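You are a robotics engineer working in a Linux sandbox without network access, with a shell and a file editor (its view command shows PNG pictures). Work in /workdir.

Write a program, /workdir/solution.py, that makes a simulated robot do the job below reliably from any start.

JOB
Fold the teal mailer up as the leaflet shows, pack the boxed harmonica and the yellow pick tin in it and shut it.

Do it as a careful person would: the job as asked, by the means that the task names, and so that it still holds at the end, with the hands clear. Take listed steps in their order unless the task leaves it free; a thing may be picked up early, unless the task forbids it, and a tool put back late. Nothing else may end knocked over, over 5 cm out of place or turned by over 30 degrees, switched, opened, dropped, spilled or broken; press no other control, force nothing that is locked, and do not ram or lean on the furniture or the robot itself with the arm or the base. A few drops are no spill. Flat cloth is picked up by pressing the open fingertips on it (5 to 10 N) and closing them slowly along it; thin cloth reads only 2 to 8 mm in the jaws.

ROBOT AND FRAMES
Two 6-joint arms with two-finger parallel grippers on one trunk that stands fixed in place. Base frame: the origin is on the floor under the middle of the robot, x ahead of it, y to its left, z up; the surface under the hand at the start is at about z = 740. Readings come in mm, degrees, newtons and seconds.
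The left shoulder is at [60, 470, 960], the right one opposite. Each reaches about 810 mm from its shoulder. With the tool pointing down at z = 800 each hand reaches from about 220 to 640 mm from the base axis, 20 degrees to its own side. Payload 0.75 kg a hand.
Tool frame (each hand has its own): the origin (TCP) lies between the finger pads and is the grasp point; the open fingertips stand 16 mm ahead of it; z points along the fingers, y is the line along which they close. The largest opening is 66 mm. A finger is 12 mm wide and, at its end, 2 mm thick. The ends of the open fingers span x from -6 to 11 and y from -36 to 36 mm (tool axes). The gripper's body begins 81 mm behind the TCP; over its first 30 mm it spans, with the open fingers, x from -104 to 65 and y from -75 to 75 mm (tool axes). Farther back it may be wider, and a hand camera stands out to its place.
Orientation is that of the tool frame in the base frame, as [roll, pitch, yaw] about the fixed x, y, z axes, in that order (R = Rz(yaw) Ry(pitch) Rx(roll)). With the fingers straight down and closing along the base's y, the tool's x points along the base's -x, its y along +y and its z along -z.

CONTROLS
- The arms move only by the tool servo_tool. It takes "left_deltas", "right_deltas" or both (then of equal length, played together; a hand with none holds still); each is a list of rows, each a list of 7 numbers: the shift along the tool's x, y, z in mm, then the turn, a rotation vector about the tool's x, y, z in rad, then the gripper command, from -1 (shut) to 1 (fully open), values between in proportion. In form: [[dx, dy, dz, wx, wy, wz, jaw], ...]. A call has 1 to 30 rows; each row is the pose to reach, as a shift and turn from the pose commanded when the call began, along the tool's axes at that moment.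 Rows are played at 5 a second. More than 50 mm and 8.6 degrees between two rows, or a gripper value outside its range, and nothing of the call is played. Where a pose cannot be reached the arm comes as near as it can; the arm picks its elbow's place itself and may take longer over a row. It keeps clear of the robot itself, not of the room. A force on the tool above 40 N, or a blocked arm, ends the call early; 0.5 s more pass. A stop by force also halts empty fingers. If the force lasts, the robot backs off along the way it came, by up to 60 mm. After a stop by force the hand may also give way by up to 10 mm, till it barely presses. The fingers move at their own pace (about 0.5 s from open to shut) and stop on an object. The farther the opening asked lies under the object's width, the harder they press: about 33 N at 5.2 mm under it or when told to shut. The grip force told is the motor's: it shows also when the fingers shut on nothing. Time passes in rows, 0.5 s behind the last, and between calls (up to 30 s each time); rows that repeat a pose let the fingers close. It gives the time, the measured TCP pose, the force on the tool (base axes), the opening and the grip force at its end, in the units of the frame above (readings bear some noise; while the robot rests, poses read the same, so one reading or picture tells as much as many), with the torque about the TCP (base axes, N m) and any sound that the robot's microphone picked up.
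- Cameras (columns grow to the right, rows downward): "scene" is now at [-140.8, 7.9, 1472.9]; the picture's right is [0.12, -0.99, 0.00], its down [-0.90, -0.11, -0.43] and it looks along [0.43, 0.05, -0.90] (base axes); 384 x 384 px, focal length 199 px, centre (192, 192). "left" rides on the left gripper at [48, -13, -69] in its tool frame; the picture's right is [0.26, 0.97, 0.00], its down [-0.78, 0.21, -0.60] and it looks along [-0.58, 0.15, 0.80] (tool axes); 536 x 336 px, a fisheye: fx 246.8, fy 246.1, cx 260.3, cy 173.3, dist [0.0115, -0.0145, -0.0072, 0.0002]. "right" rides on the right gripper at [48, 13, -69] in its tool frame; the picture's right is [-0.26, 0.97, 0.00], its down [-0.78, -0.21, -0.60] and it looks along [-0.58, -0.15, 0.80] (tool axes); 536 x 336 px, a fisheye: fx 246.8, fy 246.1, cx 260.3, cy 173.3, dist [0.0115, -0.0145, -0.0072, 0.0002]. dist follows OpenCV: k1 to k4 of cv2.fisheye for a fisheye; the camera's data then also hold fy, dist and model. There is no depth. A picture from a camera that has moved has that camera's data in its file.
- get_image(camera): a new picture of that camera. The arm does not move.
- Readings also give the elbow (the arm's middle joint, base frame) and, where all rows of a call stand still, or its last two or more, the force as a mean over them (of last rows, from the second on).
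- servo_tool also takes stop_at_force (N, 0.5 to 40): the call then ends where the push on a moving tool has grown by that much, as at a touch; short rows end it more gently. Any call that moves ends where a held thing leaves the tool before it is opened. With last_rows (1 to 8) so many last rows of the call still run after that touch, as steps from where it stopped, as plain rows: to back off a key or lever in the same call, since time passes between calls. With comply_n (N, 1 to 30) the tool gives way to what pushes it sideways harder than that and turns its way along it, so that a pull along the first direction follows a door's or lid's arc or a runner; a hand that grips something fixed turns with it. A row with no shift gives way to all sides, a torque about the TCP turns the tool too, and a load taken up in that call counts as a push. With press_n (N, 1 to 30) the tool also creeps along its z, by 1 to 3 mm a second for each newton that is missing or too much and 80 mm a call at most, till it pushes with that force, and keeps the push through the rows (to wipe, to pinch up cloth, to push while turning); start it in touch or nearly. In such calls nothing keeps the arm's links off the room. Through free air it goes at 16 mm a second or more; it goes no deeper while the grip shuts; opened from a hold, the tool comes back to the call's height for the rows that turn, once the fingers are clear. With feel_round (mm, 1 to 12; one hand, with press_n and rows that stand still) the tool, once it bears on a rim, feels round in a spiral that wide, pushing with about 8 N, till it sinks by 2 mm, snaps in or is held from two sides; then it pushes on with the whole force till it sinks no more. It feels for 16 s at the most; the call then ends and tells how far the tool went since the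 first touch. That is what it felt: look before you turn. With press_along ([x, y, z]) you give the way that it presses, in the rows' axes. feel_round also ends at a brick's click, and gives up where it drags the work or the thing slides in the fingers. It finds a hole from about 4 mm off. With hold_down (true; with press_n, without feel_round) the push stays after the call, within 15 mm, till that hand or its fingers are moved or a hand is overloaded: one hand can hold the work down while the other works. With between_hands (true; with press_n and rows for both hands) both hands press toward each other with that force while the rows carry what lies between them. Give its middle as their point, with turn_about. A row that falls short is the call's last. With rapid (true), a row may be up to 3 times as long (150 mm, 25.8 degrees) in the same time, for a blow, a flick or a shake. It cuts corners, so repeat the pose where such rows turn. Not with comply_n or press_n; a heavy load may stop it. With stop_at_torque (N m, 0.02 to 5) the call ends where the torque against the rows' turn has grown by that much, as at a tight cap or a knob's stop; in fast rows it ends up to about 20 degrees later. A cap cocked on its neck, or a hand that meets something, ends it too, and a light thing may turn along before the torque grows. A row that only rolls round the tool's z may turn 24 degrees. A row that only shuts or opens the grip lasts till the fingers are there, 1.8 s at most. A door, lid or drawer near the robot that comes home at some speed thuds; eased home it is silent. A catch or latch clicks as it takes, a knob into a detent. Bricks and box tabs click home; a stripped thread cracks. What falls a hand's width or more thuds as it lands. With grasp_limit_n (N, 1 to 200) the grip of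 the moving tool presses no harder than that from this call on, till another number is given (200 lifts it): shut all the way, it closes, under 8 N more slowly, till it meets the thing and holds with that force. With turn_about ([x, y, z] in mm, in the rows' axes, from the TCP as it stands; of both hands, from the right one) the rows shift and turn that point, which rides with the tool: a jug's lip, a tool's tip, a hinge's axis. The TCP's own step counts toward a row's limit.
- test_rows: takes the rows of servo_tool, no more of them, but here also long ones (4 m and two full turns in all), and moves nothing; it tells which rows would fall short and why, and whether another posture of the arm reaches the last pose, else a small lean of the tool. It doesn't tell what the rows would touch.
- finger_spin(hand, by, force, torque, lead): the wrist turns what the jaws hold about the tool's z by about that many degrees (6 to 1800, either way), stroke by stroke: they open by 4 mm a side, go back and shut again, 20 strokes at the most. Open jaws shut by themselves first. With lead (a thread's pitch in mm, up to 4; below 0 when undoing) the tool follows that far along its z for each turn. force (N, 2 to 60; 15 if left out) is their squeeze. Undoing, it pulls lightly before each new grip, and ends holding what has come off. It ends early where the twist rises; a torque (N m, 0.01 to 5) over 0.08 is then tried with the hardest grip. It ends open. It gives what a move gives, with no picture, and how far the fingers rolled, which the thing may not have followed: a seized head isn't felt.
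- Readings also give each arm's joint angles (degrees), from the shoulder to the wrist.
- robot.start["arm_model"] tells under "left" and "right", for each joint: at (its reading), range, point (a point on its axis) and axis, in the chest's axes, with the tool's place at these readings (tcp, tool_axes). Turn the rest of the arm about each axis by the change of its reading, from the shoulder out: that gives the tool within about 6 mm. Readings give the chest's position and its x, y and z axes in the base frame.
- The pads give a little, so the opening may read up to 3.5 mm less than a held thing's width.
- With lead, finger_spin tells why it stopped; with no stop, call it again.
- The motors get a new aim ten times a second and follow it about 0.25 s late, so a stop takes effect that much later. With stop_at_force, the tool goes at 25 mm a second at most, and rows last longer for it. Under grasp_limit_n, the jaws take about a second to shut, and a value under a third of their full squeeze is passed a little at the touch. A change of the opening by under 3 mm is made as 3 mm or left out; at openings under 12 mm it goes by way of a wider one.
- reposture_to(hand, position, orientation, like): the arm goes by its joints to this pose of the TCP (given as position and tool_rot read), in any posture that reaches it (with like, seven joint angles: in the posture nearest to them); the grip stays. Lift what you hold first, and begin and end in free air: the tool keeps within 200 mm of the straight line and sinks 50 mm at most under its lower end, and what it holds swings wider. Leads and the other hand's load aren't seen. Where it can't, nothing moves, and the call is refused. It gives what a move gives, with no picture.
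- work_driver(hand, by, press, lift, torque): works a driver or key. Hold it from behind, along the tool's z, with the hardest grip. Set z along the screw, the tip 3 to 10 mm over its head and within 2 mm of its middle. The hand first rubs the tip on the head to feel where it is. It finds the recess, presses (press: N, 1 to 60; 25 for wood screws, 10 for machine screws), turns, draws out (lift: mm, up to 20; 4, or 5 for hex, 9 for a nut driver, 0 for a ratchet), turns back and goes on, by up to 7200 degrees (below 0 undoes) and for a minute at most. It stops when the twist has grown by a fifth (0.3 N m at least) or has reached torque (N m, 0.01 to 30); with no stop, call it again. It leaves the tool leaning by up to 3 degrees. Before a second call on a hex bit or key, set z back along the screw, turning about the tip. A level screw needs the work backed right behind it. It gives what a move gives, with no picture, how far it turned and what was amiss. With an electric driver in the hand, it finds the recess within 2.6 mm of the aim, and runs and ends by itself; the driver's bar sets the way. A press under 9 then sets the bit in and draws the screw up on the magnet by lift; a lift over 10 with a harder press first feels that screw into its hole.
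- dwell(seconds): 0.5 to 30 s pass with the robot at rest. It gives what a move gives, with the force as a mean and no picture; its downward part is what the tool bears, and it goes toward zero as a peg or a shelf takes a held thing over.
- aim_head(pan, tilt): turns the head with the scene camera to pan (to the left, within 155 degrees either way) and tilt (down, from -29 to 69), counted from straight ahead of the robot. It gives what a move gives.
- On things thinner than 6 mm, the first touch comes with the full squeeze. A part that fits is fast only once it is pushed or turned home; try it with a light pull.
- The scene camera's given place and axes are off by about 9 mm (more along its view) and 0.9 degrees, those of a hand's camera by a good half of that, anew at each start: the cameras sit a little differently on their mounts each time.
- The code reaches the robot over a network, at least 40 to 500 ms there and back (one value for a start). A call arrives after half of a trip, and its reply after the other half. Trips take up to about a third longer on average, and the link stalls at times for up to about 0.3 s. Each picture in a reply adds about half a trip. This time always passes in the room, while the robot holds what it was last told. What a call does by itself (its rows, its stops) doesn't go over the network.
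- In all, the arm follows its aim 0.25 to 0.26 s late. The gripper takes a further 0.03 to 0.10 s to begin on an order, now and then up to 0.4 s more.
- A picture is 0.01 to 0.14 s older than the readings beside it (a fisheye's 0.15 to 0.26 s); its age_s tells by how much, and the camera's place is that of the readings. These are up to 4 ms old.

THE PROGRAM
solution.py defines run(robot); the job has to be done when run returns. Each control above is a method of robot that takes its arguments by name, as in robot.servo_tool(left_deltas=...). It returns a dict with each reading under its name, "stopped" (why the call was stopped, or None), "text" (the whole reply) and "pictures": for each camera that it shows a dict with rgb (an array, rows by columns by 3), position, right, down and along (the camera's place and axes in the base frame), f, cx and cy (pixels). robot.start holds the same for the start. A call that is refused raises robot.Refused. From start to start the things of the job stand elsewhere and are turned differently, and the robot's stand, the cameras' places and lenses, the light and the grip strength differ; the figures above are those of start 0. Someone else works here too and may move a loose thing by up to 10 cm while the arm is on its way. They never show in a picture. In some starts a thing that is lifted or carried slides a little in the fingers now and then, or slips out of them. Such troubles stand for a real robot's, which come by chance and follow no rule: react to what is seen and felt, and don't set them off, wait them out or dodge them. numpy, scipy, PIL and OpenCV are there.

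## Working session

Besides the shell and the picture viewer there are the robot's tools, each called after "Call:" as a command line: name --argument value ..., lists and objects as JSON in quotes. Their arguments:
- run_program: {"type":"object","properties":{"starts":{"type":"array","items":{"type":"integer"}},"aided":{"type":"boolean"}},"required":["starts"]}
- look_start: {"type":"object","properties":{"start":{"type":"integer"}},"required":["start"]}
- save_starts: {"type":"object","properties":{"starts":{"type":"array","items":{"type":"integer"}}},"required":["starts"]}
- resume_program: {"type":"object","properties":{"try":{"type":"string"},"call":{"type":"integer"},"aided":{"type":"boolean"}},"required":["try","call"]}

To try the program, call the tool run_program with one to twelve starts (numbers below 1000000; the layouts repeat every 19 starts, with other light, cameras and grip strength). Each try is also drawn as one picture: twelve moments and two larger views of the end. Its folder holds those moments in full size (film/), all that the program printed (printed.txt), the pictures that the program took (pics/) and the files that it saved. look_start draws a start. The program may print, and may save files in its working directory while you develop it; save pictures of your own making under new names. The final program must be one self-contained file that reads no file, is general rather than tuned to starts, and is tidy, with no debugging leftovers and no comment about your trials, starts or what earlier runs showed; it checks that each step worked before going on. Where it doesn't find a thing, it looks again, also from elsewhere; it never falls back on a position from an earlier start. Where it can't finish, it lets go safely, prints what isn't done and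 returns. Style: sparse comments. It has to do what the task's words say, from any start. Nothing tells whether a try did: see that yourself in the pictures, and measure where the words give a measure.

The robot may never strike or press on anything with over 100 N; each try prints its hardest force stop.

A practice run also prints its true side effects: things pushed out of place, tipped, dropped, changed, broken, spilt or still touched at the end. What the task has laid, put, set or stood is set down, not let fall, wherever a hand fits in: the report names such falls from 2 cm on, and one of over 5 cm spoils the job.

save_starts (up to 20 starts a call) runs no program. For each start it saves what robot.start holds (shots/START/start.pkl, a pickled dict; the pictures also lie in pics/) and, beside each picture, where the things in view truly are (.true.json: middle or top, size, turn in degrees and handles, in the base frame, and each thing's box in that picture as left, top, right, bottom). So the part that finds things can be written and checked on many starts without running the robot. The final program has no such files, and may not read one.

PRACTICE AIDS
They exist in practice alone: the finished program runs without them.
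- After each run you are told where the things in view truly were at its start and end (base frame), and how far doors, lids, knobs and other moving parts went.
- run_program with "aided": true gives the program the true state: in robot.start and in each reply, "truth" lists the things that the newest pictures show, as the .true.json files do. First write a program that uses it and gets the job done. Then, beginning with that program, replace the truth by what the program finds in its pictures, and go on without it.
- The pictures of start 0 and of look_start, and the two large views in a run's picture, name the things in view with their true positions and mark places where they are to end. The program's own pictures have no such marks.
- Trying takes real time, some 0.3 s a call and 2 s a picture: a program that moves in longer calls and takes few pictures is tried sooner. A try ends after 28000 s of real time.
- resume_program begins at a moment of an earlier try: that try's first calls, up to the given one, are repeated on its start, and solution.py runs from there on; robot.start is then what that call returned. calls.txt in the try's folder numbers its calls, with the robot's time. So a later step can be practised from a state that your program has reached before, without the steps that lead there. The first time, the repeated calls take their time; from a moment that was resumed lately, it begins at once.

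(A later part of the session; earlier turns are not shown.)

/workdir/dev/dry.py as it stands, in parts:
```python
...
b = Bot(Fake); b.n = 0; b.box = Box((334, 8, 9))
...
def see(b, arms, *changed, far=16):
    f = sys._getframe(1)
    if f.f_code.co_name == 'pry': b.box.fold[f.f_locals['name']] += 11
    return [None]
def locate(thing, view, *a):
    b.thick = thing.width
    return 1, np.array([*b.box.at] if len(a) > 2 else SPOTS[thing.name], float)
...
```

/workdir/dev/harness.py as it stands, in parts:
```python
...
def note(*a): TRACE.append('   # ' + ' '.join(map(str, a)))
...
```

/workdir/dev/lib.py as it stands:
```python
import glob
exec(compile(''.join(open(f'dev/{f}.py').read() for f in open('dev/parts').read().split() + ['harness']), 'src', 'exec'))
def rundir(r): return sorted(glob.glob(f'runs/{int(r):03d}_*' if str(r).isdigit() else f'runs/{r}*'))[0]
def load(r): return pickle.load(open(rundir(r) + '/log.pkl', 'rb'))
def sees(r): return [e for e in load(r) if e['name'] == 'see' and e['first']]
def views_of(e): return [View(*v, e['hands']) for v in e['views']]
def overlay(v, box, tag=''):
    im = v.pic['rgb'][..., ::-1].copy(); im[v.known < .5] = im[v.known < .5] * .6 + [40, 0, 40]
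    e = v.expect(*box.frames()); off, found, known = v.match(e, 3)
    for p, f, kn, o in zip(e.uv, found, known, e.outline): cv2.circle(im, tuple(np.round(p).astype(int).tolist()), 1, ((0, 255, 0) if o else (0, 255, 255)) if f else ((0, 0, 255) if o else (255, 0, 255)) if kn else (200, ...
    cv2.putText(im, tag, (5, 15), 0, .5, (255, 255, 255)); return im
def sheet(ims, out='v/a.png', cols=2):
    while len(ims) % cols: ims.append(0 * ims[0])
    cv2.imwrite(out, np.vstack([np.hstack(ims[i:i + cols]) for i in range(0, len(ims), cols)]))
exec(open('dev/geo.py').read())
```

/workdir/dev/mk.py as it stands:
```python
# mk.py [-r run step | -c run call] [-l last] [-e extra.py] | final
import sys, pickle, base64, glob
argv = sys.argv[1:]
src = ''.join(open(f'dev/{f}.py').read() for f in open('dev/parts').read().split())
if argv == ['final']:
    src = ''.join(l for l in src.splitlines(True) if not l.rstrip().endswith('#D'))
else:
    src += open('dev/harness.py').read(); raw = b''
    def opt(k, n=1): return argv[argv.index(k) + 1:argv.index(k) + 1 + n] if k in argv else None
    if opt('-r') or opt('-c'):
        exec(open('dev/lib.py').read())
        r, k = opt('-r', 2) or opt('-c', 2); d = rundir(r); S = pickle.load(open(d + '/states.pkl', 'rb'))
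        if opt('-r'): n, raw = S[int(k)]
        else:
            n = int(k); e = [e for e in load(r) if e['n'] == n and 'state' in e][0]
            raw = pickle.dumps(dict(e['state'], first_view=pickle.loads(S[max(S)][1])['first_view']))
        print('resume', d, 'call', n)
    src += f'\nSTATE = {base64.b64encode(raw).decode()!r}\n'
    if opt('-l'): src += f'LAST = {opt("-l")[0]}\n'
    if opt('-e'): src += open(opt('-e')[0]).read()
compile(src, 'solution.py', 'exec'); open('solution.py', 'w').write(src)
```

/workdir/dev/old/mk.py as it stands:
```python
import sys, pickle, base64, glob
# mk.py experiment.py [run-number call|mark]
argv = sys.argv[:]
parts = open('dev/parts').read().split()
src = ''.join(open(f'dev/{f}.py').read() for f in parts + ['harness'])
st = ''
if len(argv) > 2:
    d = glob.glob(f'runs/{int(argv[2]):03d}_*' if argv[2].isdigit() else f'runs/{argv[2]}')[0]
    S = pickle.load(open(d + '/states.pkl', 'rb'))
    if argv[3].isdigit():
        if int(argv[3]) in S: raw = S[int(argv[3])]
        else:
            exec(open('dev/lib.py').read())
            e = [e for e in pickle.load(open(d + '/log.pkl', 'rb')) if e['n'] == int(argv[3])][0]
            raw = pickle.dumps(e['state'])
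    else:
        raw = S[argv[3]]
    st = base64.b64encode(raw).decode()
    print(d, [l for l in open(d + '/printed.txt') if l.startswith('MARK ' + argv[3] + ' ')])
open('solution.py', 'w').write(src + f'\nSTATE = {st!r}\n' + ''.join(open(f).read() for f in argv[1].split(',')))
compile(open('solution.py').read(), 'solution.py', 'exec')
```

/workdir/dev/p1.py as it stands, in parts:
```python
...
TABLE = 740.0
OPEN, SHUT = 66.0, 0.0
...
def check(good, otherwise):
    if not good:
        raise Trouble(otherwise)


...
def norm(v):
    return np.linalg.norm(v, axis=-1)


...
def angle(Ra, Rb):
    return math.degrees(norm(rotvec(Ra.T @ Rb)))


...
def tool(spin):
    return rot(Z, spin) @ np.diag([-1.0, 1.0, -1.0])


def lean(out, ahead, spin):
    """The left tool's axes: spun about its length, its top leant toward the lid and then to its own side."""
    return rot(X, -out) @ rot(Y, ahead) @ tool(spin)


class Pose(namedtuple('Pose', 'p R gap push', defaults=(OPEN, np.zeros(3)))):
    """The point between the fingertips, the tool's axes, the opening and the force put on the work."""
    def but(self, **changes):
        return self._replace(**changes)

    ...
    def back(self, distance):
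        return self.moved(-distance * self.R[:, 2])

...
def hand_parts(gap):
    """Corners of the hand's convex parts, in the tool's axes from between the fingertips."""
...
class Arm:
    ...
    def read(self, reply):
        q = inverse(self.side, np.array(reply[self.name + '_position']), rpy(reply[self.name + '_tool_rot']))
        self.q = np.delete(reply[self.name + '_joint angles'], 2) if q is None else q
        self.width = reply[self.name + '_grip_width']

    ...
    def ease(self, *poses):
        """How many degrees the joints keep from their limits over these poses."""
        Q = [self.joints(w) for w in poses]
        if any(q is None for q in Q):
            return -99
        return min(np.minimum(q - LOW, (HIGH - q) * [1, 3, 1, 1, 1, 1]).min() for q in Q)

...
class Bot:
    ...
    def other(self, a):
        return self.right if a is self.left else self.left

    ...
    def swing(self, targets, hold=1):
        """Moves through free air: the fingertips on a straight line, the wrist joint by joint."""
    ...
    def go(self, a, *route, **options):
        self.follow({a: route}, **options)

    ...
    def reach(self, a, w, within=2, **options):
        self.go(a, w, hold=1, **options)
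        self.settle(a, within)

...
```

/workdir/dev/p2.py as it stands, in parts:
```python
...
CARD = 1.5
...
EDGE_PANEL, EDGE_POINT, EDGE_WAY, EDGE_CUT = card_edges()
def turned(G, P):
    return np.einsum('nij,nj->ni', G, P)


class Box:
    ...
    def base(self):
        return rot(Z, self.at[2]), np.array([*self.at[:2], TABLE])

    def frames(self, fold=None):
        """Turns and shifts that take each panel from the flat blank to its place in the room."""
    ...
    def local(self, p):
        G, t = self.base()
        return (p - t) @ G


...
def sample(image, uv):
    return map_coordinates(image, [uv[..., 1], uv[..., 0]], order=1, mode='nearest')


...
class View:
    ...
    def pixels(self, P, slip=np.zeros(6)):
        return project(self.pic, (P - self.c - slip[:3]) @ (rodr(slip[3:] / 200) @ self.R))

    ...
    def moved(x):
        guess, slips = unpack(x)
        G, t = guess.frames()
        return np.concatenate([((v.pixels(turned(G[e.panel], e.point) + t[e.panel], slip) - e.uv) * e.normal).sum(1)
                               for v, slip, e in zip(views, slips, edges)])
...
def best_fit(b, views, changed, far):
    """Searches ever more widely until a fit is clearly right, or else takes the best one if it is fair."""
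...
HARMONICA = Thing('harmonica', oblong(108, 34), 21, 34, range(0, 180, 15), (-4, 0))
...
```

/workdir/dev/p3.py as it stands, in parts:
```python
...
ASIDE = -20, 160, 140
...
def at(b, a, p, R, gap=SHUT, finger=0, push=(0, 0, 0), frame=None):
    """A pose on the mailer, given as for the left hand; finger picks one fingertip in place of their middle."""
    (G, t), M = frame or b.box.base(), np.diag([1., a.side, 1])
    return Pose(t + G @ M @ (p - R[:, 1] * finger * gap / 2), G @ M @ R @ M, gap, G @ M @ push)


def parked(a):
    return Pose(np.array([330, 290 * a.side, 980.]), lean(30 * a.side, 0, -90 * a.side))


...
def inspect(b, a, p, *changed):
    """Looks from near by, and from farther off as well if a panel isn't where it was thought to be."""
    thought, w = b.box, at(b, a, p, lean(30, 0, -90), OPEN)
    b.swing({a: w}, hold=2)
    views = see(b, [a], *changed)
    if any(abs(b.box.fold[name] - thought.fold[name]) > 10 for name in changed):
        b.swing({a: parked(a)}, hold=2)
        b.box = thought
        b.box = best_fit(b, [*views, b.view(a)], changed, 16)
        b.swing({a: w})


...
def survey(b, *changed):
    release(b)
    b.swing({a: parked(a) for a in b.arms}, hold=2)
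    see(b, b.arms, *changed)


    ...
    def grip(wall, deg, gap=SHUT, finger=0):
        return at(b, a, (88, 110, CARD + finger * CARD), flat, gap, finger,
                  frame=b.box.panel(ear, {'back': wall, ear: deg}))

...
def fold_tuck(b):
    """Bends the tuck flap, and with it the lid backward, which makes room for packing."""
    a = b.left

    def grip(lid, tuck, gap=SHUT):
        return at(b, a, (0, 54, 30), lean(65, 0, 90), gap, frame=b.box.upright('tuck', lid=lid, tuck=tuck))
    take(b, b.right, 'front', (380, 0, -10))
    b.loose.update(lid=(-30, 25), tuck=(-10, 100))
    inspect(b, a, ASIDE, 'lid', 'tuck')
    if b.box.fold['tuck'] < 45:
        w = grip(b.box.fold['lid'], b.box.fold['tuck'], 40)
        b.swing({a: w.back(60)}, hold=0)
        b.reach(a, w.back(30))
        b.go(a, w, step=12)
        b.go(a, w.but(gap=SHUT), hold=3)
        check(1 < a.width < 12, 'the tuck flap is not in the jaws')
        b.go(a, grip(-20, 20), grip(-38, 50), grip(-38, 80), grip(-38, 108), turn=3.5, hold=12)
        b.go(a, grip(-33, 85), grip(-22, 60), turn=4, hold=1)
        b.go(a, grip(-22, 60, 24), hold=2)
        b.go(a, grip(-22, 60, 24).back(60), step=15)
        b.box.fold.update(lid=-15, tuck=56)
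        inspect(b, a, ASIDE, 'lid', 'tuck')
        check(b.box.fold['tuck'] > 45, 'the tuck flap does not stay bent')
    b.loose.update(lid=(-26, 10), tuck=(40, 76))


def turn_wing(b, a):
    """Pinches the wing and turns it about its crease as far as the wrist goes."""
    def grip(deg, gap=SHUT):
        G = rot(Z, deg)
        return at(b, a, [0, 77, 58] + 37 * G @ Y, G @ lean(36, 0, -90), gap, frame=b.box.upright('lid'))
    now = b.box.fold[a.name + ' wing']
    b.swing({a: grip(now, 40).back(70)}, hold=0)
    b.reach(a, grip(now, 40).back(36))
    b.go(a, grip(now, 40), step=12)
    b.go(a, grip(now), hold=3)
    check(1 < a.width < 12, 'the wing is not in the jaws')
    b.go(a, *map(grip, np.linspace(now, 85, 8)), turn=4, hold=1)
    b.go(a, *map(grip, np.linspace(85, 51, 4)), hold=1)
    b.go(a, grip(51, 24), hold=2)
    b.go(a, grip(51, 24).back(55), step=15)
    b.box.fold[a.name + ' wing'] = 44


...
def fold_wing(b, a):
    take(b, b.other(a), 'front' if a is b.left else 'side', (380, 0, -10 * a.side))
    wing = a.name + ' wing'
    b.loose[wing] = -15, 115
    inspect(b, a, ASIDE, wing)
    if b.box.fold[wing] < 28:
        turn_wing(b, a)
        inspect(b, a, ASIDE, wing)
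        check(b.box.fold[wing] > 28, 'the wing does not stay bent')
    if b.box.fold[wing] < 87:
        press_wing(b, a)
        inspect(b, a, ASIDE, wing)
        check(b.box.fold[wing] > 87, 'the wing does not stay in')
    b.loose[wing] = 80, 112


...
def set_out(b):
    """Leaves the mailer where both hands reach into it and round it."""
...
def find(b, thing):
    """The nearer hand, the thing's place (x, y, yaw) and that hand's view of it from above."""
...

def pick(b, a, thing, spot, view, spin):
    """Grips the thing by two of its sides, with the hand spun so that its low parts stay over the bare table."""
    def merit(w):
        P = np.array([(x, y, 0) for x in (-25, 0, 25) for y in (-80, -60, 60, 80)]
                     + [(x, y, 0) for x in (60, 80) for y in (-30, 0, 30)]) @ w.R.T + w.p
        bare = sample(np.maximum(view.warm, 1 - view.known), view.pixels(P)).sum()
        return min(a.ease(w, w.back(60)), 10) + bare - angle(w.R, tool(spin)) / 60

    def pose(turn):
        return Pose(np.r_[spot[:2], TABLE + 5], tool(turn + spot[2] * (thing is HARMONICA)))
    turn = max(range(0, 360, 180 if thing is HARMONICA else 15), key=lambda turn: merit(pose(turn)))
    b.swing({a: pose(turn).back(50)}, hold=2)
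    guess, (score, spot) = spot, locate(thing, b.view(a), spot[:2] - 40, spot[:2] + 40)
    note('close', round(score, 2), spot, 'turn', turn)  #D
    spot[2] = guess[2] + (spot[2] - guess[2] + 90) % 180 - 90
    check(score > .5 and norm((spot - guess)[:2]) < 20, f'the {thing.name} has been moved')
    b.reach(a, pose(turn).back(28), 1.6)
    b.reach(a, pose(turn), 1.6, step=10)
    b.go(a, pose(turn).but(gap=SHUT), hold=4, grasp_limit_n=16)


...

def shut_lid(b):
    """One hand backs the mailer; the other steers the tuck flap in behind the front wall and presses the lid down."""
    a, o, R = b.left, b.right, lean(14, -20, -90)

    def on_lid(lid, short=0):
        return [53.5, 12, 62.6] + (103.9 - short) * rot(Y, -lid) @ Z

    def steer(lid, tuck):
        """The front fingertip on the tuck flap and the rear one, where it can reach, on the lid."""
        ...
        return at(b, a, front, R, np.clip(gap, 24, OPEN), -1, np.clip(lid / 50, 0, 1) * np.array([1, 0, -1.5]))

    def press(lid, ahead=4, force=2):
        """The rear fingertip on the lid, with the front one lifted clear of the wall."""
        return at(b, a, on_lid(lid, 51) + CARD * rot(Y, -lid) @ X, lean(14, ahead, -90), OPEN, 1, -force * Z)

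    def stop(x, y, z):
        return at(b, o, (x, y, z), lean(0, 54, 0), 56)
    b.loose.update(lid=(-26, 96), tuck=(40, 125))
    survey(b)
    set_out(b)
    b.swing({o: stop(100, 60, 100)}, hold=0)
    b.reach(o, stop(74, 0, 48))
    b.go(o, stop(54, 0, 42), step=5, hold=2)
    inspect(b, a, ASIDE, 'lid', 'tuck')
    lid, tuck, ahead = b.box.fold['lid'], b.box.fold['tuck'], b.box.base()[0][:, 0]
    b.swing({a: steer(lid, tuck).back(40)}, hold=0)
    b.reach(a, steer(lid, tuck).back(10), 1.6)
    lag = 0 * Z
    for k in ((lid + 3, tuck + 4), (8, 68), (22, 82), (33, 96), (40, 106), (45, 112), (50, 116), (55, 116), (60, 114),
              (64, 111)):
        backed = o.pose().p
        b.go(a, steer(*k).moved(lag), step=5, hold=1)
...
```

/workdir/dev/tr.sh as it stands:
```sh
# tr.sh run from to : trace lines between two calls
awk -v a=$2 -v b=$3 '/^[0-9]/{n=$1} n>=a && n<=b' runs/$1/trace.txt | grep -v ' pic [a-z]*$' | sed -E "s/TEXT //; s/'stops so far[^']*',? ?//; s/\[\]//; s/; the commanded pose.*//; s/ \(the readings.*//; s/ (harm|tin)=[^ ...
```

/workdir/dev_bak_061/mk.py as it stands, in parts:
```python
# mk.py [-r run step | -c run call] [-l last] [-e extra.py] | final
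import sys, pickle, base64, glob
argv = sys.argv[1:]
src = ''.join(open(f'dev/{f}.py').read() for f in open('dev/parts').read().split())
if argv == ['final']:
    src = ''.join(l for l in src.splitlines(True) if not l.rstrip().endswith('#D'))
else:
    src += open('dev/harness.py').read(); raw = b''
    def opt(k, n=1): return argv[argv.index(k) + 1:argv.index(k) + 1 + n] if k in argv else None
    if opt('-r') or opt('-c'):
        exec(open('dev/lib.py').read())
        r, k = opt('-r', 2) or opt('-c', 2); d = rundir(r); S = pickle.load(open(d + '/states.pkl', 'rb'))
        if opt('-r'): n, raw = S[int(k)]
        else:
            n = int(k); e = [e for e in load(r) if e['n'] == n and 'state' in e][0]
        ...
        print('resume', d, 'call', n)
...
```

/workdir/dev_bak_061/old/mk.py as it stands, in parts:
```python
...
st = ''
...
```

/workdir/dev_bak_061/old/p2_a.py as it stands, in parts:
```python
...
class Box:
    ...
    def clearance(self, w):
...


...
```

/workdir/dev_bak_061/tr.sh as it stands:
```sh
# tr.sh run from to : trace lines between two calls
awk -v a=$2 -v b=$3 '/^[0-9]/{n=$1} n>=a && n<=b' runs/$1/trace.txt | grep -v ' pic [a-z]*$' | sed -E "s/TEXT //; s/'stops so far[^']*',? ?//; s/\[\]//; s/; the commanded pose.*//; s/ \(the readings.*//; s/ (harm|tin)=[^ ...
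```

```bash
cd /workdir && python3 - <<'E'
s=open('dev/p3.py').read()
def rep(old,new):
    global s
    assert s.count(old)==1, old
    s=s.replace(old,new)
i,j=s.index('def pick('),s.index('def shut_lid(')
s=s[:i]+'''def clearance(box, w):
    """How far the hand keeps from the edges of the card."""
    (G, t), parts = box.frames(), hand_parts(w.gap)[:, None]
    P = (turned(G[EDGE_PANEL], EDGE_POINT) + t[EDGE_PANEL] - w.p) @ w.R
    return np.maximum(parts.min(2) - P, P - parts.max(2)).max(2).min()


def pick(b, a, thing, spot, view, spin):
    """Grips the thing by two of its sides, with the hand spun clear of the mailer and of all else on the table."""
    def merit(w):
        P = np.array([(x, y, 0) for x in (-25, 0, 25) for y in (-80, -60, 60, 80)]
                     + [(x, y, 0) for x in (60, 80) for y in (-30, 0, 30)]) @ w.R.T + w.p
        bare = sample(np.maximum(view.warm, 1 - view.known), view.pixels(P)).sum()
        room = min(clearance(b.box, w.back(up)) for up in (0, 30, 60, 90))
        return min(a.ease(w, w.back(180)), 10) + bare + min(room, 15) - angle(w.R, tool(spin)) / 60

    def pose(turn):
        return Pose(np.r_[spot[:2], TABLE + 5], tool(turn + spot[2] * (thing is HARMONICA)))
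    turn = max(range(0, 360, 180 if thing is HARMONICA else 15), key=lambda turn: merit(pose(turn)))
    b.swing({a: pose(turn).back(180)}, hold=0)
    b.swing({a: pose(turn).back(50)}, hold=2)
    guess, (score, spot) = spot, locate(thing, b.view(a), spot[:2] - 40, spot[:2] + 40)
    note('close', round(score, 2), spot, 'turn', turn, 'room', round(clearance(b.box, pose(turn))))  #D
    spot[2] = guess[2] + (spot[2] - guess[2] + 90) % 180 - 90
    check(score > .5 and norm((spot - guess)[:2]) < 20, f'the {thing.name} has been moved')
    b.reach(a, pose(turn).back(28), 1.6)
    b.reach(a, pose(turn), 1.6, step=10)
    b.go(a, pose(turn).but(gap=SHUT), hold=4, grasp_limit_n=16)


def nudge(b, a):
    """Pushes the harmonica against the back wall, which leaves room for the tin."""
    def tips(x, z):
        return at(b, a, (x, 0, z), lean(0, -12, -180), 24)
    b.swing({a: tips(-48, 150)}, hold=0)
    b.go(a, tips(-32, 88), tips(-16, 40), step=14)
    b.go(a, tips(-10, 15), tips(11, 15), step=7, hold=3)
    b.go(a, tips(-10, 20), tips(-32, 88), tips(-48, 150), step=14)


def put_in(b, a, thing, spot, view):
    """Carries the thing low over the table, lifts it over the side wall and sets it down before the leaning lid."""
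    if thing is HARMONICA:
        spin, way = -90, [(-15, 190, 32, 10), (-28, 160, 90, 24), (-24, 0, 85, 24), (3, 0, 50, 24), (20, 0, 22, 24),
                          (23, 0, 13, 22)]
    else:
        spin, way = -180, [(28, 185, 30, 0), (-12, 135, 80, 8), (-24, 0, 78, 8), (-19, 0, 40, 3), (-17, 0, 8, 0)]
    pick(b, a, thing, spot, view, b.box.at[2] + a.side * spin)
    check(abs(a.width - thing.width) < 6, f'the {thing.name} is not in the jaws')
    source, b.lifted = a.goal, (a, thing)
    short = max(190 - a.side * b.box.local(source.p)[1], 0)
    route = [source.back(25), source.back(25).moved(short * a.side * b.box.base()[0][:, 1]),
             *(at(b, a, p, lean(0, -tilt, spin)) for *p, tilt in way)]

    def holds():
        check(a.width > 10, f'the {thing.name} has slipped out of the jaws')
    try:
        b.go(a, *route[:2], step=10, hold=1)
        holds()
        b.swing({a: route[2]}, hold=0)
        holds()
        now = best_fit(b, [b.view(b.other(a))], (), 16)
        check(norm(now.at - b.box.at) < 9, 'the mailer has been moved')
        b.go(a, route[3])
        b.reach(a, route[4], 1.6)
        holds()
        b.go(a, *route[5:], step=8, hold=1)
    except Trouble:
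        if a.width > 10:
            put_back(b, a, route, source)
        raise
    b.go(a, route[-1].but(gap=thing.width + 8), hold=3, grasp_limit_n=200)
    way_out = [*route[-2:3:-1], route[4].but(p=at(b, a, (-48, 0, 110), route[4].R).p)]
    b.go(a, *[w.but(gap=thing.width + 8) for w in way_out], step=10)
    if thing is HARMONICA:
        nudge(b, a)


def put_back(b, a, route, source):
    a.aim, a.goal = a.q, a.pose().but(gap=SHUT)
    passed = np.argmin([norm(w.p - a.goal.p) for w in route])
    for w in route[max(passed - 1, 0)::-1]:
        b.swing({a: w})
    b.go(a, source.back(3), step=8, hold=2)


def lies_inside(b, a, thing):
    """Looks into the mailer from over its lid."""
    w = at(b, a, (-45, 20, 225), lean(0, -10, -90), OPEN)
    b.swing({a: w}, hold=2)
    view = see(b, [a, b.other(a)])[0]
    score, spot = locate(thing, view, b.box.at[:2] - 60, b.box.at[:2] + 60, TABLE + 2 * CARD)
    x, y, _ = b.box.local(np.r_[spot[:2], TABLE])
    note('inside', thing.name, round(score, 2), round(x), round(y), round(spot[2] - b.box.at[2]))  #D
    inside = score > .3 and abs(x) < 45 and abs(y) < 70
    if inside and thing is HARMONICA and x < 24:
        nudge(b, a)
        b.swing({a: w}, hold=0)
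    b.swing({a: parked(a)})
    return inside


def pack(b, thing):
    set_out(b)
    if b.lifted[1] is not thing or not lies_inside(b, *b.lifted):
        a, spot, view = find(b, thing)
        put_in(b, a, thing, spot, view)
        check(lies_inside(b, a, thing), f'the {thing.name} is not in the mailer')


'''+s[j:]
rep("""    b.loose.update(lid=(-26, 96), tuck=(40, 125))
    survey(b)
    set_out(b)
""","""    b.loose.update(lid=(-26, 96), tuck=(40, 125))
    survey(b, 'left wing', 'right wing')
    for arm in b.arms:
        if b.box.fold[arm.name + ' wing'] < 84 and b.box.fold['lid'] < 15:
            fold_wing(b, arm)
    set_out(b)
""")
rep("    b.loose[wing] = 80, 112\n","    b.loose[wing] = 50, 112\n")
open('dev/p3.py','w').write(s)
d=open('dev/dry.py').read()
if 'best_fit' not in d:
    d=d.replace("def locate(","def best_fit(b, *a): return b.box\ndef locate(")
    open('dev/dry.py','w').write(d)
E
for lid in -22 -15 -6 0; do echo "#### lid $lid"; python3 dev/dry.py "FING=True; LIM=12; steps(99,9); b.box.fold['lid']=$lid; b.box.fold['tuck']=54; b.box.fold['left wing']=b.box.fold['right wing']=91; QUIET=True; set_out(b); QUIET=False; pack(b,HARMONICA); pack(b,TIN)" | grep -v 'pick:.*BASKET'; done
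```

```text
#### lid -22
273 put_in:1492 l 4 {'l:f-/base': 1, 'l:f-/front': 1}
274 put_in:1494 l 14 {'l:f-/front': 0}
277 nudge:1457 l 10 {'l:mount/plate': 8, 'l:cam/lid': 11}
278 nudge:1458 l 13 {'l:mount/plate': 11}
282 nudge:1457 l 10 {'l:mount/plate': 8, 'l:cam/lid': 11}
283 nudge:1458 l 13 {'l:mount/plate': 11}
292 put_in:1478 r 5 {'r:f+/BASKET': 19, 'r:cam/BASKET': 3}
293 put_in:1480 r 5 {'r:cam/BASKET': 20}
295 put_in:1485 r 7 {'r:cam/right wing': 10}
#### lid -15
272 put_in:1487 l 14 {'l:rail/lid': 12, 'l:mount/right wing': 11}
273 put_in:1492 l 4 {'l:f-/base': 1, 'l:f-/front': 1, 'l:rail/lid': 12, 'l:mount/right wing': 11}
274 put_in:1494 l 14 {'l:f-/front': 0}
277 nudge:1457 l 10 {'l:mount/plate': 8, 'l:cam/lid': 8}
278 nudge:1458 l 13 {'l:mount/plate': 11}
282 nudge:1457 l 10 {'l:mount/plate': 8, 'l:cam/lid': 8}
283 nudge:1458 l 13 {'l:mount/plate': 11}
292 put_in:1478 r 5 {'r:f+/BASKET': 19, 'r:cam/BASKET': 3}
293 put_in:1480 r 5 {'r:cam/BASKET': 20}
295 put_in:1485 r 7 {'r:cam/right wing': 11}
#### lid -6
272 put_in:1487 l 14 {'l:rail/tuck': 10, 'l:rail/lid': 3, 'l:mount/right wing': 4}
273 put_in:1492 l 4 {'l:f-/base': 1, 'l:f-/front': 1, 'l:rail/lid': 3, 'l:mount/right wing': 4}
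274 put_in:1494 l 14 {'l:f-/front': 0, 'l:rail/lid': 9, 'l:mount/right wing': 10, 'l:rail/tuck': 9}
277 nudge:1457 l 10 {'l:mount/plate': 8, 'l:rail/left wing': 4, 'l:rail/right wing': 4, 'l:cam/lid': 2}
278 nudge:1458 l 13 {'l:mount/plate': 11, 'l:cam/lid': 11}
282 nudge:1457 l 10 {'l:mount/plate': 8, 'l:rail/left wing': 4, 'l:rail/right wing': 4, 'l:cam/lid': 2}
283 nudge:1458 l 13 {'l:mount/plate': 11, 'l:cam/lid': 11}
292 put_in:1478 r 5 {'r:f+/BASKET': 19, 'r:cam/BASKET': 3}
293 put_in:1480 r 5 {'r:cam/BASKET': 20}
295 put_in:1485 r 7 {'r:cam/right wing': 11, 'r:cam/tuck': 4}
296 put_in:1487 r 11 {'r:cam/tuck': 10, 'r:rail/left wing': 11, 'r:rail/right wing': 11, 'r:cam/lid': 10}
297 put_in:1492 r 4 {'r:rail/left wing': 11, 'r:rail/right wing': 11, 'r:cam/lid': 10}
298 put_in:1494 r 12 {'r:cam/tuck': 10}
#### lid 0
271 put_in:1485 l 8 {'l:rail/tuck': 5}
272 put_in:1487 l 14 {'l:rail/tuck': -3, 'l:rail/lid': -1, 'l:mount/right wing': 0, 'l:arm/right wing': 9}
273 put_in:1492 l 4 {'l:f-/base': 1, 'l:f-/front': 1, 'l:rail/lid': -1, 'l:rail/tuck': 12, 'l:mount/right wing': 0, 'l:arm/right wing': 9}
274 put_in:1494 l 14 {'l:f-/front': 0, 'l:rail/lid': 5, 'l:rail/tuck': -3, 'l:mount/right wing': 5}
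276 nudge:1456 l 9 {'l:cam/tuck': 3}
277 nudge:1457 l 10 {'l:mount/plate': 8, 'l:rail/left wing': 0, 'l:rail/right wing': 0, 'l:cam/lid': -1}
278 nudge:1458 l 13 {'l:rail/left wing': 7, 'l:rail/right wing': 7, 'l:mount/plate': 11, 'l:cam/lid': 8, 'l:cam/tuck': 2}
281 nudge:1456 l 9 {'l:cam/tuck': 3}
282 nudge:1457 l 10 {'l:mount/plate': 8, 'l:rail/left wing': 0, 'l:rail/right wing': 0, 'l:cam/lid': -1}
283 nudge:1458 l 13 {'l:rail/left wing': 7, 'l:rail/right wing': 7, 'l:mount/plate': 11, 'l:cam/lid': 8, 'l:cam/tuck': 2}
292 put_in:1478 r 5 {'r:f+/BASKET': 19, 'r:cam/BASKET': 3}
293 put_in:1480 r 5 {'r:cam/BASKET': 20}
295 put_in:1485 r 7 {'r:cam/right wing': 9, 'r:cam/tuck': -3}
296 put_in:1487 r 11 {'r:cam/tuck': 1, 'r:rail/left wing': 6, 'r:rail/right wing': 6, 'r:cam/lid': 8, 'r:body/tuck': 3}
297 put_in:1492 r 4 {'r:rail/left wing': 6, 'r:rail/right wing': 6, 'r:cam/lid': 8, 'r:body/tuck': 3}
298 put_in:1494 r 12 {'r:rail/left wing': 7, 'r:rail/right wing': 7, 'r:cam/lid': 10, 'r:body/tuck': 6, 'r:cam/tuck': -1}
299 lies_inside:1510 r 18 {'r:cam/tuck': 5}
```

```bash
cd /workdir && python3 - <<'E'
s=open('dev/p3.py').read()
i,j=s.index("    if b.box.fold['tuck'] < 45:"),s.index("def turn_wing(")
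s=s[:i]+'''    for back in (-38, -44):
        lid, tuck = b.box.fold['lid'], b.box.fold['tuck']
        if tuck > 45 and lid < -7:
            break
        w = grip(lid, tuck, 40)
        b.swing({a: w.back(60)}, hold=0)
        b.reach(a, w.back(30))
        b.go(a, w, step=12)
        b.go(a, w.but(gap=SHUT), hold=3)
        check(1 < a.width < 12, 'the tuck flap is not in the jaws')
        b.go(a, grip(-20, max(tuck, 20)), grip(back, 55), grip(back, 80), grip(back, 108), turn=3.5, hold=12)
        b.go(a, grip(back + 5, 85), grip(-22, 60), turn=4, hold=1)
        b.go(a, grip(-22, 60, 24), hold=2)
        b.go(a, grip(-22, 60, 24).back(60), step=15)
        b.box.fold.update(lid=-15, tuck=56)
        inspect(b, a, ASIDE, 'lid', 'tuck')
    check(b.box.fold['tuck'] > 45, 'the tuck flap does not stay bent')
    b.loose.update(lid=(-26, 10), tuck=(40, 76))


'''+s[j:]
open('dev/p3.py','w').write(s)
E
python3 dev/dry.py 'FING=True; LIM=10; steps(7,7)'; python3 dev/mk.py -r 061_start37 7
```

```text
== 7 bend the tuck flap
198 take:995 r 15 {'r:f+/front': -1, 'r:f-/front': -7, 'r:cam/front': 8, 'r:cam/right outer': 8, 'r:cam/right top': 8}
199 take:999 r 3 {'r:f+/front': -1, 'r:f-/front': -1}
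204 fold_tuck:1319 l 4 {'l:f+/tuck': -1, 'l:f-/tuck': -1}
205 fold_tuck:1321 l 35 {'l:f+/left wing': -12}
206 fold_tuck:1322 l 10 {'l:f+/left wing': -8, 'l:f+/lid': 2, 'l:f+/tuck': -2}
207 fold_tuck:1323 l 3 {'l:f+/lid': 1, 'l:f+/tuck': -6}
208 fold_tuck:1324 l 4 {'l:f+/tuck': -3}
resume runs/061_start37 call 451
```

Call:
resume_program --try "061_start37" --call 451 --aided true

```text
start 37: the program ran to its end; ended at 1256 s after 208 calls; force stops 0; side effects: none; picture: runs/062_start37/film.png
truly, at the start (base frame, mm): teal mailer middle [321.0, 45.0, 741.0], turned -58.0 degrees; boxed harmonica middle [449.0, 335.0, 750.0], turned -115.0 degrees; teal mailer inside top [325.0, 48.0, 743.0], turned -58.0 degrees; yellow pick tin middle [335.0, -280.0, 748.0], turned -90.0 degrees; teal mailer left lid wing middle [411.0, 218.0, 741.0], turned to 0.0 degrees (shut 90.0, open 0.0); teal mailer left back ear middle [334.0, 181.0, 741.0], turned to 0.0 degrees (shut 90.0, open 0.0); teal mailer lid middle [463.0, 133.0, 741.0], turned to -0.0 degrees (shut 90.0, open 0.0); teal mailer back wall middle [393.0, 90.0, 741.0], turned to -0.0 degrees (shut 90.0, open 0.0); teal mailer left outer wall middle [259.0, 147.0, 741.0], turned to -0.0 degrees (shut 90.0, open 0.0); teal mailer left wall top middle [241.0, 175.0, 741.0], turned to 0.0 degrees (shut 90.0, open 0.0); teal mailer left inner wall middle [223.0, 204.0, 741.0], turned to 0.0 degrees (shut 90.0, open 0.0); teal mailer tuck flap middle [530.0, 174.0, 741.0], turned to -0.0 degrees (shut 90.0, open 0.0); teal mailer right front ear middle [308.0, -90.0, 741.0], turned to -0.0 degrees (shut 90.0, open 0.0); teal mailer right wall top middle [402.0, -85.0, 741.0], turned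 to 0.0 degrees (shut 90.0, open 0.0); teal mailer right outer wall middle [384.0, -56.0, 741.0], turned to -0.0 degrees (shut 90.0, open 0.0); teal mailer right inner wall middle [419.0, -113.0, 741.0], turned to 0.0 degrees (shut 90.0, open 0.0)
truly, at the end (base frame, mm): teal mailer right wall top middle [260.0, -105.0, 802.0], turned to 90.6 degrees (shut 90.0, open 0.0); teal mailer right outer wall middle [259.0, -108.0, 772.0], turned to 89.5 degrees (shut 90.0, open 0.0); teal mailer right lid wing middle [266.0, -97.0, 778.0], turned to 93.0 degrees (shut 90.0, open 0.0); teal mailer right inner wall middle [262.0, -101.0, 772.0], turned to 88.7 degrees (shut 90.0, open 0.0); teal mailer left wall top middle [346.0, 42.0, 802.0], turned to 92.7 degrees (shut 90.0, open 0.0); teal mailer back wall middle [349.0, -58.0, 772.0], turned to 91.2 degrees (shut 90.0, open 0.0); teal mailer lid middle [304.0, -31.0, 800.0], turned to 91.3 degrees (shut 90.0, open 0.0); teal mailer left outer wall middle [348.0, 45.0, 772.0], turned to 89.6 degrees (shut 90.0, open 0.0); teal mailer left inner wall middle [344.0, 39.0, 772.0], turned to 86.6 degrees (shut 90.0, open 0.0); orange t-shirt middle [556.0, -435.0, 776.0], its own corners (two of the hem, then the upper outer ends) [[560.0, -514.0, 745.0], [552.0, -442.0, 745.0], [654.0, -386.0, 745.0], [479.0, -490.0, 745.0]], the middle of its top edge [578.0, -351.0, 749.0], 20% lying open; shirt basket middle [565.0, -438.0, 785.0], turned 0.0 degrees; teal mailer front wall middle [257.0, -4.0, 772.0], turned to 89.2 degrees (shut 90.0, open 0.0)
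truly, parts that move: teal mailer left lid wing turns from 90 (shut) to 0 (open) degrees: 0 at the start, -1.1 to 162.1 on the way, 94.7 at the end; teal mailer left back ear turns from 90 (shut) to 0 (open) degrees: 0 at the start, -31 to 147.3 on the way, 89.5 at the end; teal mailer lid turns from 90 (shut) to 0 (open) degrees: -0 at the start, -30.1 to 91.3 on the way, 91.3 at the end; teal mailer back wall turns from 90 (shut) to 0 (open) degrees: -0 at the start, -0 to 146 on the way, 91.2 at the end; teal mailer left outer wall turns from 90 (shut) to 0 (open) degrees: -0 at the start, -0 to 90.4 on the way, 89.6 at the end; teal mailer left wall top turns from 90 (shut) to 0 (open) degrees: 0 at the start, 0 to 99.3 on the way, 92.7 at the end; teal mailer left inner wall turns from 90 (shut) to 0 (open) degrees: 0 at the start, 0 to 107.6 on the way, 86.6 at the end; teal mailer tuck flap turns from 90 (shut) to 0 (open) degrees: -0 at the start, -0 to 120.5 on the way, 88.3 at the end
Trying to bend the tuck flap: the front wall has slid in the jaws
 at call 453
END
```

```bash
cd /workdir && bash dev/tr.sh 062_start37 470 700 1 | grep -vE 'settle|retreat|release|press_wing|turn_wing' | cut -c1-170 | head -190
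```

```text
   # see 2 far16 336/360-3 383,-1,-10 jump 0,1,-1 err 3,-2,0
472 hover:924 r13:-52,-57,95 e2,0,-2 w33.9
   # see 1 far0 79/84-1 383,0,-10 jump 1,1,0 err 3,-1,0
474 grasp:976 r3:-52,-39,68 e2,0,0 w33.9
478 grasp:977 r6:-52,-20,37 e2,0,-1 w33.9
480 grasp:978 r4:-54,-19,38 e0,1,0 w1.8 box=379/1/-10/1/0
481 take:995 r6:-56,-20,38 e0,0,0 w1.8 box=376/0/-10/1/0
482 take:999 r3:-54,-20,38 e-1,0,0 w1.8 box=376/1/-10/1/0
483 fold_tuck:1310 l8:-23,161,139 e-3,1,-1 w65.7 box=375/1/-10/1/0
   # see 1 far16 161/163-0 380,0,-10 jump 0,0,0 err 5,-1,0 *lid=-1(0) *tuck=2(0)
485 fold_tuck:1316 l30:54,108,222 w39.9
486 fold_tuck:1317 l3:55,81,210 e1,0,1 w39.9
487 fold_tuck:1318 l3:56,55,198 e1,1,1 w39.9
488 fold_tuck:1319 l4:57,54,198 e2,0,1 w1.8 lid=-1 tuck=2
489 fold_tuck:1321 l30:90,53,160 w1.8 B=86 box=376/0/-10/0/0 lid=-30 tuck=104
490 fold_tuck:1321 l5:90,53,160 e1,-1,5 w1.8
491 fold_tuck:1322 l10:74,53,184 e0,-1,2 w1.8 B=89 lid=-20 tuck=59
492 fold_tuck:1323 l3:75,53,183 e1,-1,1 w23.7 box=376/0/-10/1/0 lid=-14
493 fold_tuck:1324 l4:59,108,199 e1,-1,-4 w23.7
494 fold_tuck:1326 l26:-19,162,137 e1,2,-3 w66.0
   # see 1 far16 145/147-2 382,-2,-10 jump 1,-1,0 err 6,-2,0 *lid=-15(-14) *tuck=58(58)
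== 8 bend the left wing (after call 495)
496 take:988 l6:-103,275,241 e0,-3,1 w66.0
497 take:995 r7:-57,-18,38 e0,0,0 w1.8 box=375/1/-10/1/0
498 take:999 r3:-55,-19,38 e0,0,0 w1.8
499 fold_wing:1369 l8:-21,160,140 e-1,0,0 w66.0
   # see 1 far16 142/145-1 380,-1,-10 jump 0,-1,0 err 5,-2,0 *Lw=-1(0)
510 fold_wing:1372 l17:-20,158,140 e0,-2,0 w65.7
   # see 1 far16 141/145-2 380,0,-10 jump 0,1,0 err 5,-1,0 *Lw=31(42)
512 fold_wing:1372 l8:-100,277,242 e0,0,2 w65.7
   # see 2 far16 273/290-3 381,-1,-10 jump 0,0,0 err 6,-2,0 *Lw=39(42)
514 fold_wing:1372 l7:-20,161,139 e0,1,-1 w65.7
521 fold_wing:1376 l10:-20,162,138 e0,2,-2 w66.0
   # see 1 far16 134/140-0 380,0,-10 jump 0,0,0 err 5,-1,0 *Lw=93(95)
== 9 bend the right wing (after call 522)
526 survey:950 l13:-100,275,240 e0,-2,0 w66.0 r13:1,-292,240 e-1,2,0 w65.7
   # see 2 far16 314/341-6 378,0,-10 jump -2,1,0 err 3,-2,0
529 hover:924 l19:-57,86,106 e0,1,-2 w33.6
   # see 1 far0 78/83-0 380,2,-10 jump 2,2,0 err 5,0,0
531 grasp:976 l3:-44,86,75 e0,1,-2 w33.6
533 grasp:977 l6:-27,85,45 e2,0,1 w33.6
535 grasp:978 l4:-28,85,44 e1,0,0 w8.4 Li=87 box=373/3/-10/1/0
536 take:995 l10:-55,69,44 e-1,0,0 w8.4 box=373/1/10/1/0
537 take:999 l3:-29,85,44 e-1,0,0 w8.4
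538 fold_wing:1369 r8:-21,-162,141 e-1,-2,1 w65.7 box=373/1/10/0/0
   # see 1 far16 161/170-3 376,-1,10 jump -4,-1,0 err 3,-2,0 *Rw=-0(1)
549 fold_wing:1372 r17:-22,-161,141 e-2,-1,1 w65.7
   # see 1 far16 153/167-5 375,-2,9 jump -1,-1,0 err 3,-2,0 Lw=91(95) *Rw=38(42)
558 fold_wing:1376 r10:-20,-161,140 e0,-1,0 w65.7
   # see 1 far16 148/163-3 377,-2,10 jump 2,1,0 err 4,-2,0 Lw=90(95) *Rw=92(93)
== 10 pack the harmonica (after call 559)
560 take:988 r6:-94,-276,238 e0,0,-2 w65.7
561 take:995 l19:-40,64,44 e0,0,0 w8.4 box=303/-30/-29/1/0
562 take:999 l3:-25,86,44 e0,0,0 w8.4 box=303/-30/-30/1/0
566 survey:950 l21:-139,289,240 e0,-2,0 w66.0 r21:150,-212,238 e0,-1,-2 w65.7
   # see 2 far16 358/378-3 307,-32,-30 jump 2,0,0 err 4,-2,0 Lw=92(95)
   # glimpse 0.57 [412.1 326.7  66. ]
569 find:1413 l9:-91,364,148 e-3,1,-2 w66.0
   # hover 1.0 [459.  342.5  67.2]
571 find:1413 l4:-58,404,150 e-3,3,0 w66.0
   # hover 1.0 [456.8 343.5  67.2]
573 pick:1443 l5:-59,401,183 e-1,1,-2 w66.0
574 pick:1444 l7:-60,400,53 e-2,-1,-2 w66.0
   # close 1.0 [456.8 343.1  67.4] turn 180 room 202
576 pick:1449 l2:-59,400,31 e-1,0,-2 w66.0
580 pick:1450 l4:-60,401,6 e-2,1,1 w66.0
584 pick:1451 l5:-56,399,7 e1,-1,2 w33.3 harm=455/344/751/-112/0
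585 put_in:1481 l5:-58,400,29 e-1,0,-1 w33.3 harm=454/345/773/-112/0
586 put_in:1483 l8:-15,188,32 e0,-2,0 w33.3 harm=385/142/776/-120/10
   # see 1 far16 109/123-1 306,-32,-30 jump -2,1,0 err 3,-2,0 Lw=92(95)
588 put_in:1487 l3:-28,157,90 e0,-3,0 w33.3 harm=357/122/833/-120/24
589 put_in:1488 l8:-26,-2,85 e-2,-2,0 w33.3 harm=279/-16/828/-120/23
593 put_in:1490 l14:24,-2,15 e1,-2,2 w33.3 box=304/-30/-30/0/0 harm=322/-41/759/-120/22
594 put_in:1495 l4:23,-1,15 e0,-1,2 w42.3 harm=324/-42/753/-120/0
595 put_in:1497 l14:-46,1,110 e2,1,0 w42.3
596 nudge:1458 l20:-47,-2,152 e1,-2,2 w24.3
597 nudge:1459 l9:-14,0,43 e2,0,3 w24.3
598 nudge:1460 l10:11,-3,17 e0,-3,2 w24.3 box=306/-32/-30/0/0 harm=333/-47/753/-120/0
599 nudge:1461 l13:-46,-1,151 e2,-1,1 w24.3
600 lies_inside:1513 l17:-44,19,227 e1,-1,2 w66.0
   # see 2 far16 331/345-3 312,-35,-30 jump 5,-2,0 err 6,-3,0
   # inside harmonica 0.72 30 -1 89
603 lies_inside:1522 l14:-147,289,242 e-1,-2,2 w66.0
== 11 pack the pick tin (after call 603)
   # glimpse 0.73 [ 317.2 -281.8    0.3]
604 find:1413 r12:129,-213,145 e1,-2,-5 w65.7
   # hover 1.0 [ 338.6 -282.5    0.2]
606 pick:1443 r11:146,-203,181 e-1,-2,-4 w65.7
607 pick:1444 r7:146,-202,53 e-1,0,-2 w65.7
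   # close 1.0 [ 337.5 -282.7   -0.1] turn 150 room 48
609 pick:1449 r2:145,-202,33 e0,0,0 w65.7
610 pick:1450 r4:145,-203,3 e-1,0,-2 w65.7
614 pick:1451 r5:145,-201,6 e0,1,1 w48.6 tin=333/-280/748/-91/0
615 put_in:1481 r5:146,-201,31 e1,1,1 w48.6 tin=334/-280/773/-91/0
616 put_in:1483 r4:29,-184,29 e1,1,-1 w48.6 tin=241/-208/770/-91/0
   # see 1 far16 160/164-2 312,-35,-30 jump -1,-1,0 err 6,-3,0
618 put_in:1487 r4:-10,-137,76 e2,-2,-4 w48.6 tin=230/-147/817/-91/8
619 put_in:1488 r7:-23,-1,77 e1,-1,-1 w48.6 tin=286/-22/817/-91/8
620 put_in:1490 r11:-18,1,11 e-1,1,3 w48.6 tin=293/-24/751/-90/0
621 put_in:1495 r4:-16,-1,8 e1,-1,0 w58.5
622 put_in:1497 r12:-48,-1,108 e0,-1,-2 w58.5
623 lies_inside:1513 r18:-44,-22,224 e1,-2,-1 w65.7
   # see 2 far16 360/375-3 315,-35,-30 jump 3,0,0 err 9,-3,0 F=86(90)
   # inside pick tin 1.0 -18 0 31
626 lies_inside:1522 r24:139,-212,243 e-2,1,3 w65.7
== 12 shut the lid (after call 626)
627 survey:950 l3:-151,289,242 e-2,0,2 w66.0 r3:139,-212,243 e-1,1,3 w65.7
   # see 2 far16 377/388-2 310,-34,-30 jump -5,1,0 err 4,-2,0 *Lw=93(95) *Rw=92(93)
630 shut_lid:1560 r25:102,-57,103 e2,3,3 w55.5
631 shut_lid:1561 r5:75,1,52 e1,1,4 w55.5
635 shut_lid:1562 r7:58,0,41 e4,0,-1 w55.5 box=305/-31/-30/0/0 harm=332/-47/753/-120/0 tin=292/-23/751/-91/0
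636 shut_lid:1563 l9:-20,159,140 e0,-1,0 w66.0 box=305/-31/-31/0/0 tin=291/-23/751/-91/0
637 shut_lid:1563 pic left harm=331/-47/753/-120/0
   # see 1 far16 171/174-0 310,-34,-30 jump 0,0,0 err 5,-3,1 *lid=-15(-14) *tuck=56(57)
638 shut_lid:1565 l11:61,24,238 e1,2,1 w41.1 box=304/-31/-30/0/0 harm=331/-46/753/-120/0
639 shut_lid:1566 l3:71,19,211 e2,3,2 w41.1
643 shut_lid:1571 l4:67,14,200 e2,0,2 w41.1 lid=-12 tuck=62
644 shut_lid:1571 l11:19,13,182 e1,-1,0 w37.8 B=91 lid=6 tuck=74
645 shut_lid:1571 l9:-3,13,160 e3,-1,3 w40.5 lid=20 tuck=86
646 shut_lid:1571 l7:-15,13,135 e2,-1,4 w43.5 lid=32 tuck=98
647 shut_lid:1571 l5:-19,13,117 e-1,-2,3 w43.8 lid=42 tuck=106
648 shut_lid:1571 l4:-18,13,106 e-1,-2,2 w43.8 lid=47 tuck=114
649 shut_lid:1571 l3:-17,13,98 e-1,-3,2 w43.8 lid=50 tuck=119
650 shut_lid:1571 l3:-16,13,92 e1,-3,4 w47.4 lid=52 tuck=120
651 shut_lid:1571 l3:-15,14,87 e3,-3,7 w49.5 lid=55 tuck=120
652 shut_lid:1571 l3:-19,14,80 e1,-3,7 w55.8 lid=61 tuck=114
653 shut_lid:1574 l6:-24,15,85 e3,3,1 w66.0 lid=64 tuck=105
654 shut_lid:1575 l11:-29,15,66 e3,3,0 w66.0 box=303/-31/-30/0/0 harm=331/-47/753/-120/0 lid=91 tuck=88
655 shut_lid:1577 l5:-27,29,132 e0,-1,-4 w66.0 tin=290/-23/751/-90/0
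656 shut_lid:1578 r5:100,-57,99 e0,3,-1 w55.5
657 survey:950 l27:-144,290,241 e1,0,1 w66.0 r27:145,-211,240 e-2,1,0 w65.7
   # see 2 far16 270/272-0 307,-33,-30 jump -3,0,0 err 4,-2,0 *lid=92(91)
```

```bash
cd /workdir && python3 dev/mk.py -r 061_start28 2 -l 2
```

```text
resume runs/061_start28 call 112
```

Call:
resume_program --try "061_start28" --call 112 --aided true

```text
start 28: the program ran to its end; ended at 344 s after 40 calls; force stops 0; side effects: none; picture: runs/063_start28/film.png
truly, at the start (base frame, mm): teal mailer middle [288.0, 6.0, 741.0], turned -70.0 degrees; boxed harmonica middle [407.0, 394.0, 750.0], turned -16.0 degrees; teal mailer inside top [292.0, 8.0, 743.0], turned -70.0 degrees; yellow pick tin middle [335.0, -280.0, 748.0], turned -90.0 degrees; teal mailer right outer wall middle [329.0, -105.0, 741.0], turned to -0.0 degrees (shut 90.0, open 0.0); teal mailer right wall top middle [341.0, -137.0, 741.0], turned to 0.0 degrees (shut 90.0, open 0.0); teal mailer right back ear middle [403.0, -67.0, 741.0], turned to 0.0 degrees (shut 90.0, open 0.0); teal mailer left lid wing middle [411.0, 157.0, 741.0], turned to 0.0 degrees (shut 90.0, open 0.0); teal mailer right inner wall middle [352.0, -168.0, 741.0], turned to 0.0 degrees (shut 90.0, open 0.0); teal mailer left back ear middle [329.0, 137.0, 741.0], turned to 0.0 degrees (shut 90.0, open 0.0); teal mailer right front ear middle [248.0, -124.0, 741.0], turned to -0.0 degrees (shut 90.0, open 0.0); teal mailer back wall middle [367.0, 35.0, 741.0], turned to -0.0 degrees (shut 90.0, open 0.0); teal mailer front wall middle [210.0, -22.0, 741.0], turned to 0.0 degrees (shut 90.0, open 0.0); teal mailer right lid wing middle [479.0, -30.0, 741.0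], turned to 0.0 degrees (shut 90.0, open 0.0); teal mailer lid middle [445.0, 64.0, 741.0], turned to -0.0 degrees (shut 90.0, open 0.0); teal mailer left wall top middle [236.0, 150.0, 741.0], turned to 0.0 degrees (shut 90.0, open 0.0)
truly, at the end (base frame, mm): teal mailer middle [396.0, -8.0, 741.0], turned -84.0 degrees; boxed harmonica middle [407.0, 394.0, 750.0], turned -16.0 degrees; teal mailer inside top [400.0, -8.0, 743.0], turned -84.0 degrees; yellow pick tin middle [335.0, -280.0, 748.0], turned -90.0 degrees; teal mailer left lid wing middle [451.0, 97.0, 854.0], turned to 0.0 degrees (shut 90.0, open 0.0); teal mailer left inner wall middle [377.0, 177.0, 743.0], turned to 0.0 degrees (shut 90.0, open 0.0); teal mailer right lid wing middle [471.0, -100.0, 854.0], turned to 0.0 degrees (shut 90.0, open 0.0); teal mailer right front ear middle [346.0, -121.0, 770.0], turned to -12.7 degrees (shut 90.0, open 0.0); teal mailer right inner wall middle [414.0, -193.0, 742.0], turned to -0.2 degrees (shut 90.0, open 0.0); teal mailer left wall top middle [381.0, 144.0, 742.0], turned to 0.8 degrees (shut 90.0, open 0.0); teal mailer left front ear middle [324.0, 93.0, 770.0], turned to -12.7 degrees (shut 90.0, open 0.0); teal mailer right wall top middle [411.0, -160.0, 742.0], turned to -0.0 degrees (shut 90.0, open 0.0); teal mailer left back ear middle [440.0, 105.0, 771.0], turned to 2.8 degrees (shut 90.0, open 0.0); teal mailer left outer wall middle [384.0, 110.0, 742.0], turned to 0.4 degrees (shut 90.0, open 0.0); teal mailer right outer wall middle [408.0, -126.0, 742.0], turned to 0.1 degrees (shut 90.0, open 0.0); teal mailer right back ear middle [466.0, -110.0, 770.0], turned to -8.2 degrees (shut 90.0, open 0.0)
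truly, parts that move: teal mailer right outer wall turns from 90 (shut) to 0 (open) degrees: -0 at the start, -0 to 0.1 on the way, 0.1 at the end; teal mailer right wall top turns from 90 (shut) to 0 (open) degrees: 0 at the start, 0 to 0 on the way, -0 at the end; teal mailer right back ear turns from 90 (shut) to 0 (open) degrees: 0 at the start, -21.2 to 0 on the way, -8.2 at the end; teal mailer left lid wing turns from 90 (shut) to 0 (open) degrees: 0 at the start, 0 to 0 on the way, 0 at the end; teal mailer right inner wall turns from 90 (shut) to 0 (open) degrees: 0 at the start, -0.2 to 0 on the way, -0.2 at the end; teal mailer left back ear turns from 90 (shut) to 0 (open) degrees: 0 at the start, -31.1 to 52.2 on the way, 2.8 at the end; teal mailer right front ear turns from 90 (shut) to 0 (open) degrees: -0 at the start, -27.9 to -0 on the way, -12.7 at the end; teal mailer back wall turns from 90 (shut) to 0 (open) degrees: -0 at the start, -0 to 145.5 on the way, 84 at the end
END
```

```bash
cd /workdir && grep -E 'pry|TROUBLE' runs/063_start28/trace.txt | cut -c1-150
```

```text
121 pry:1077 l3:84,116,27 e-2,1,-2 w65.6
124 pry:1078 l3:87,115,27 e1,1,2 w65.0
125 pry:1081 l10:90,106,28 e4,0,2 w65.9 box=343/-18/43/0/0
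126 pry:1083 l22:90,87,61 e4,-14,11 w65.6 Lbe=4
127 pry:1084 l8:86,122,69 e0,-1,0 w65.6
128 pry:1085 pic left
129 pry:1077 l3:86,116,30 e0,0,1 w65.6
130 pry:1078 l3:87,116,27 e1,1,2 w65.0
131 pry:1081 l10:89,97,32 e3,-10,6 w65.9 Lbe=20
132 pry:1083 l22:89,87,59 e3,-13,10 w65.9 Lbe=52
133 pry:1084 l8:86,121,70 e0,-2,0 w65.6 Lbe=24
134 pry:1085 pic left
```

```bash
cd /workdir && ls runs | tail -4 && grep -n "The push comes before" dev/p3.py && python3 dev/mk.py -r 061_start19 2 -l 2
```

```text
061_start36
061_start37
062_start37
063_start28
177:        # The push comes before the move, or the slanted finger digs into the table.
resume runs/061_start19 call 113
```

```bash
cd /workdir && python3 dev/mk.py && echo built
```

```text
built
```

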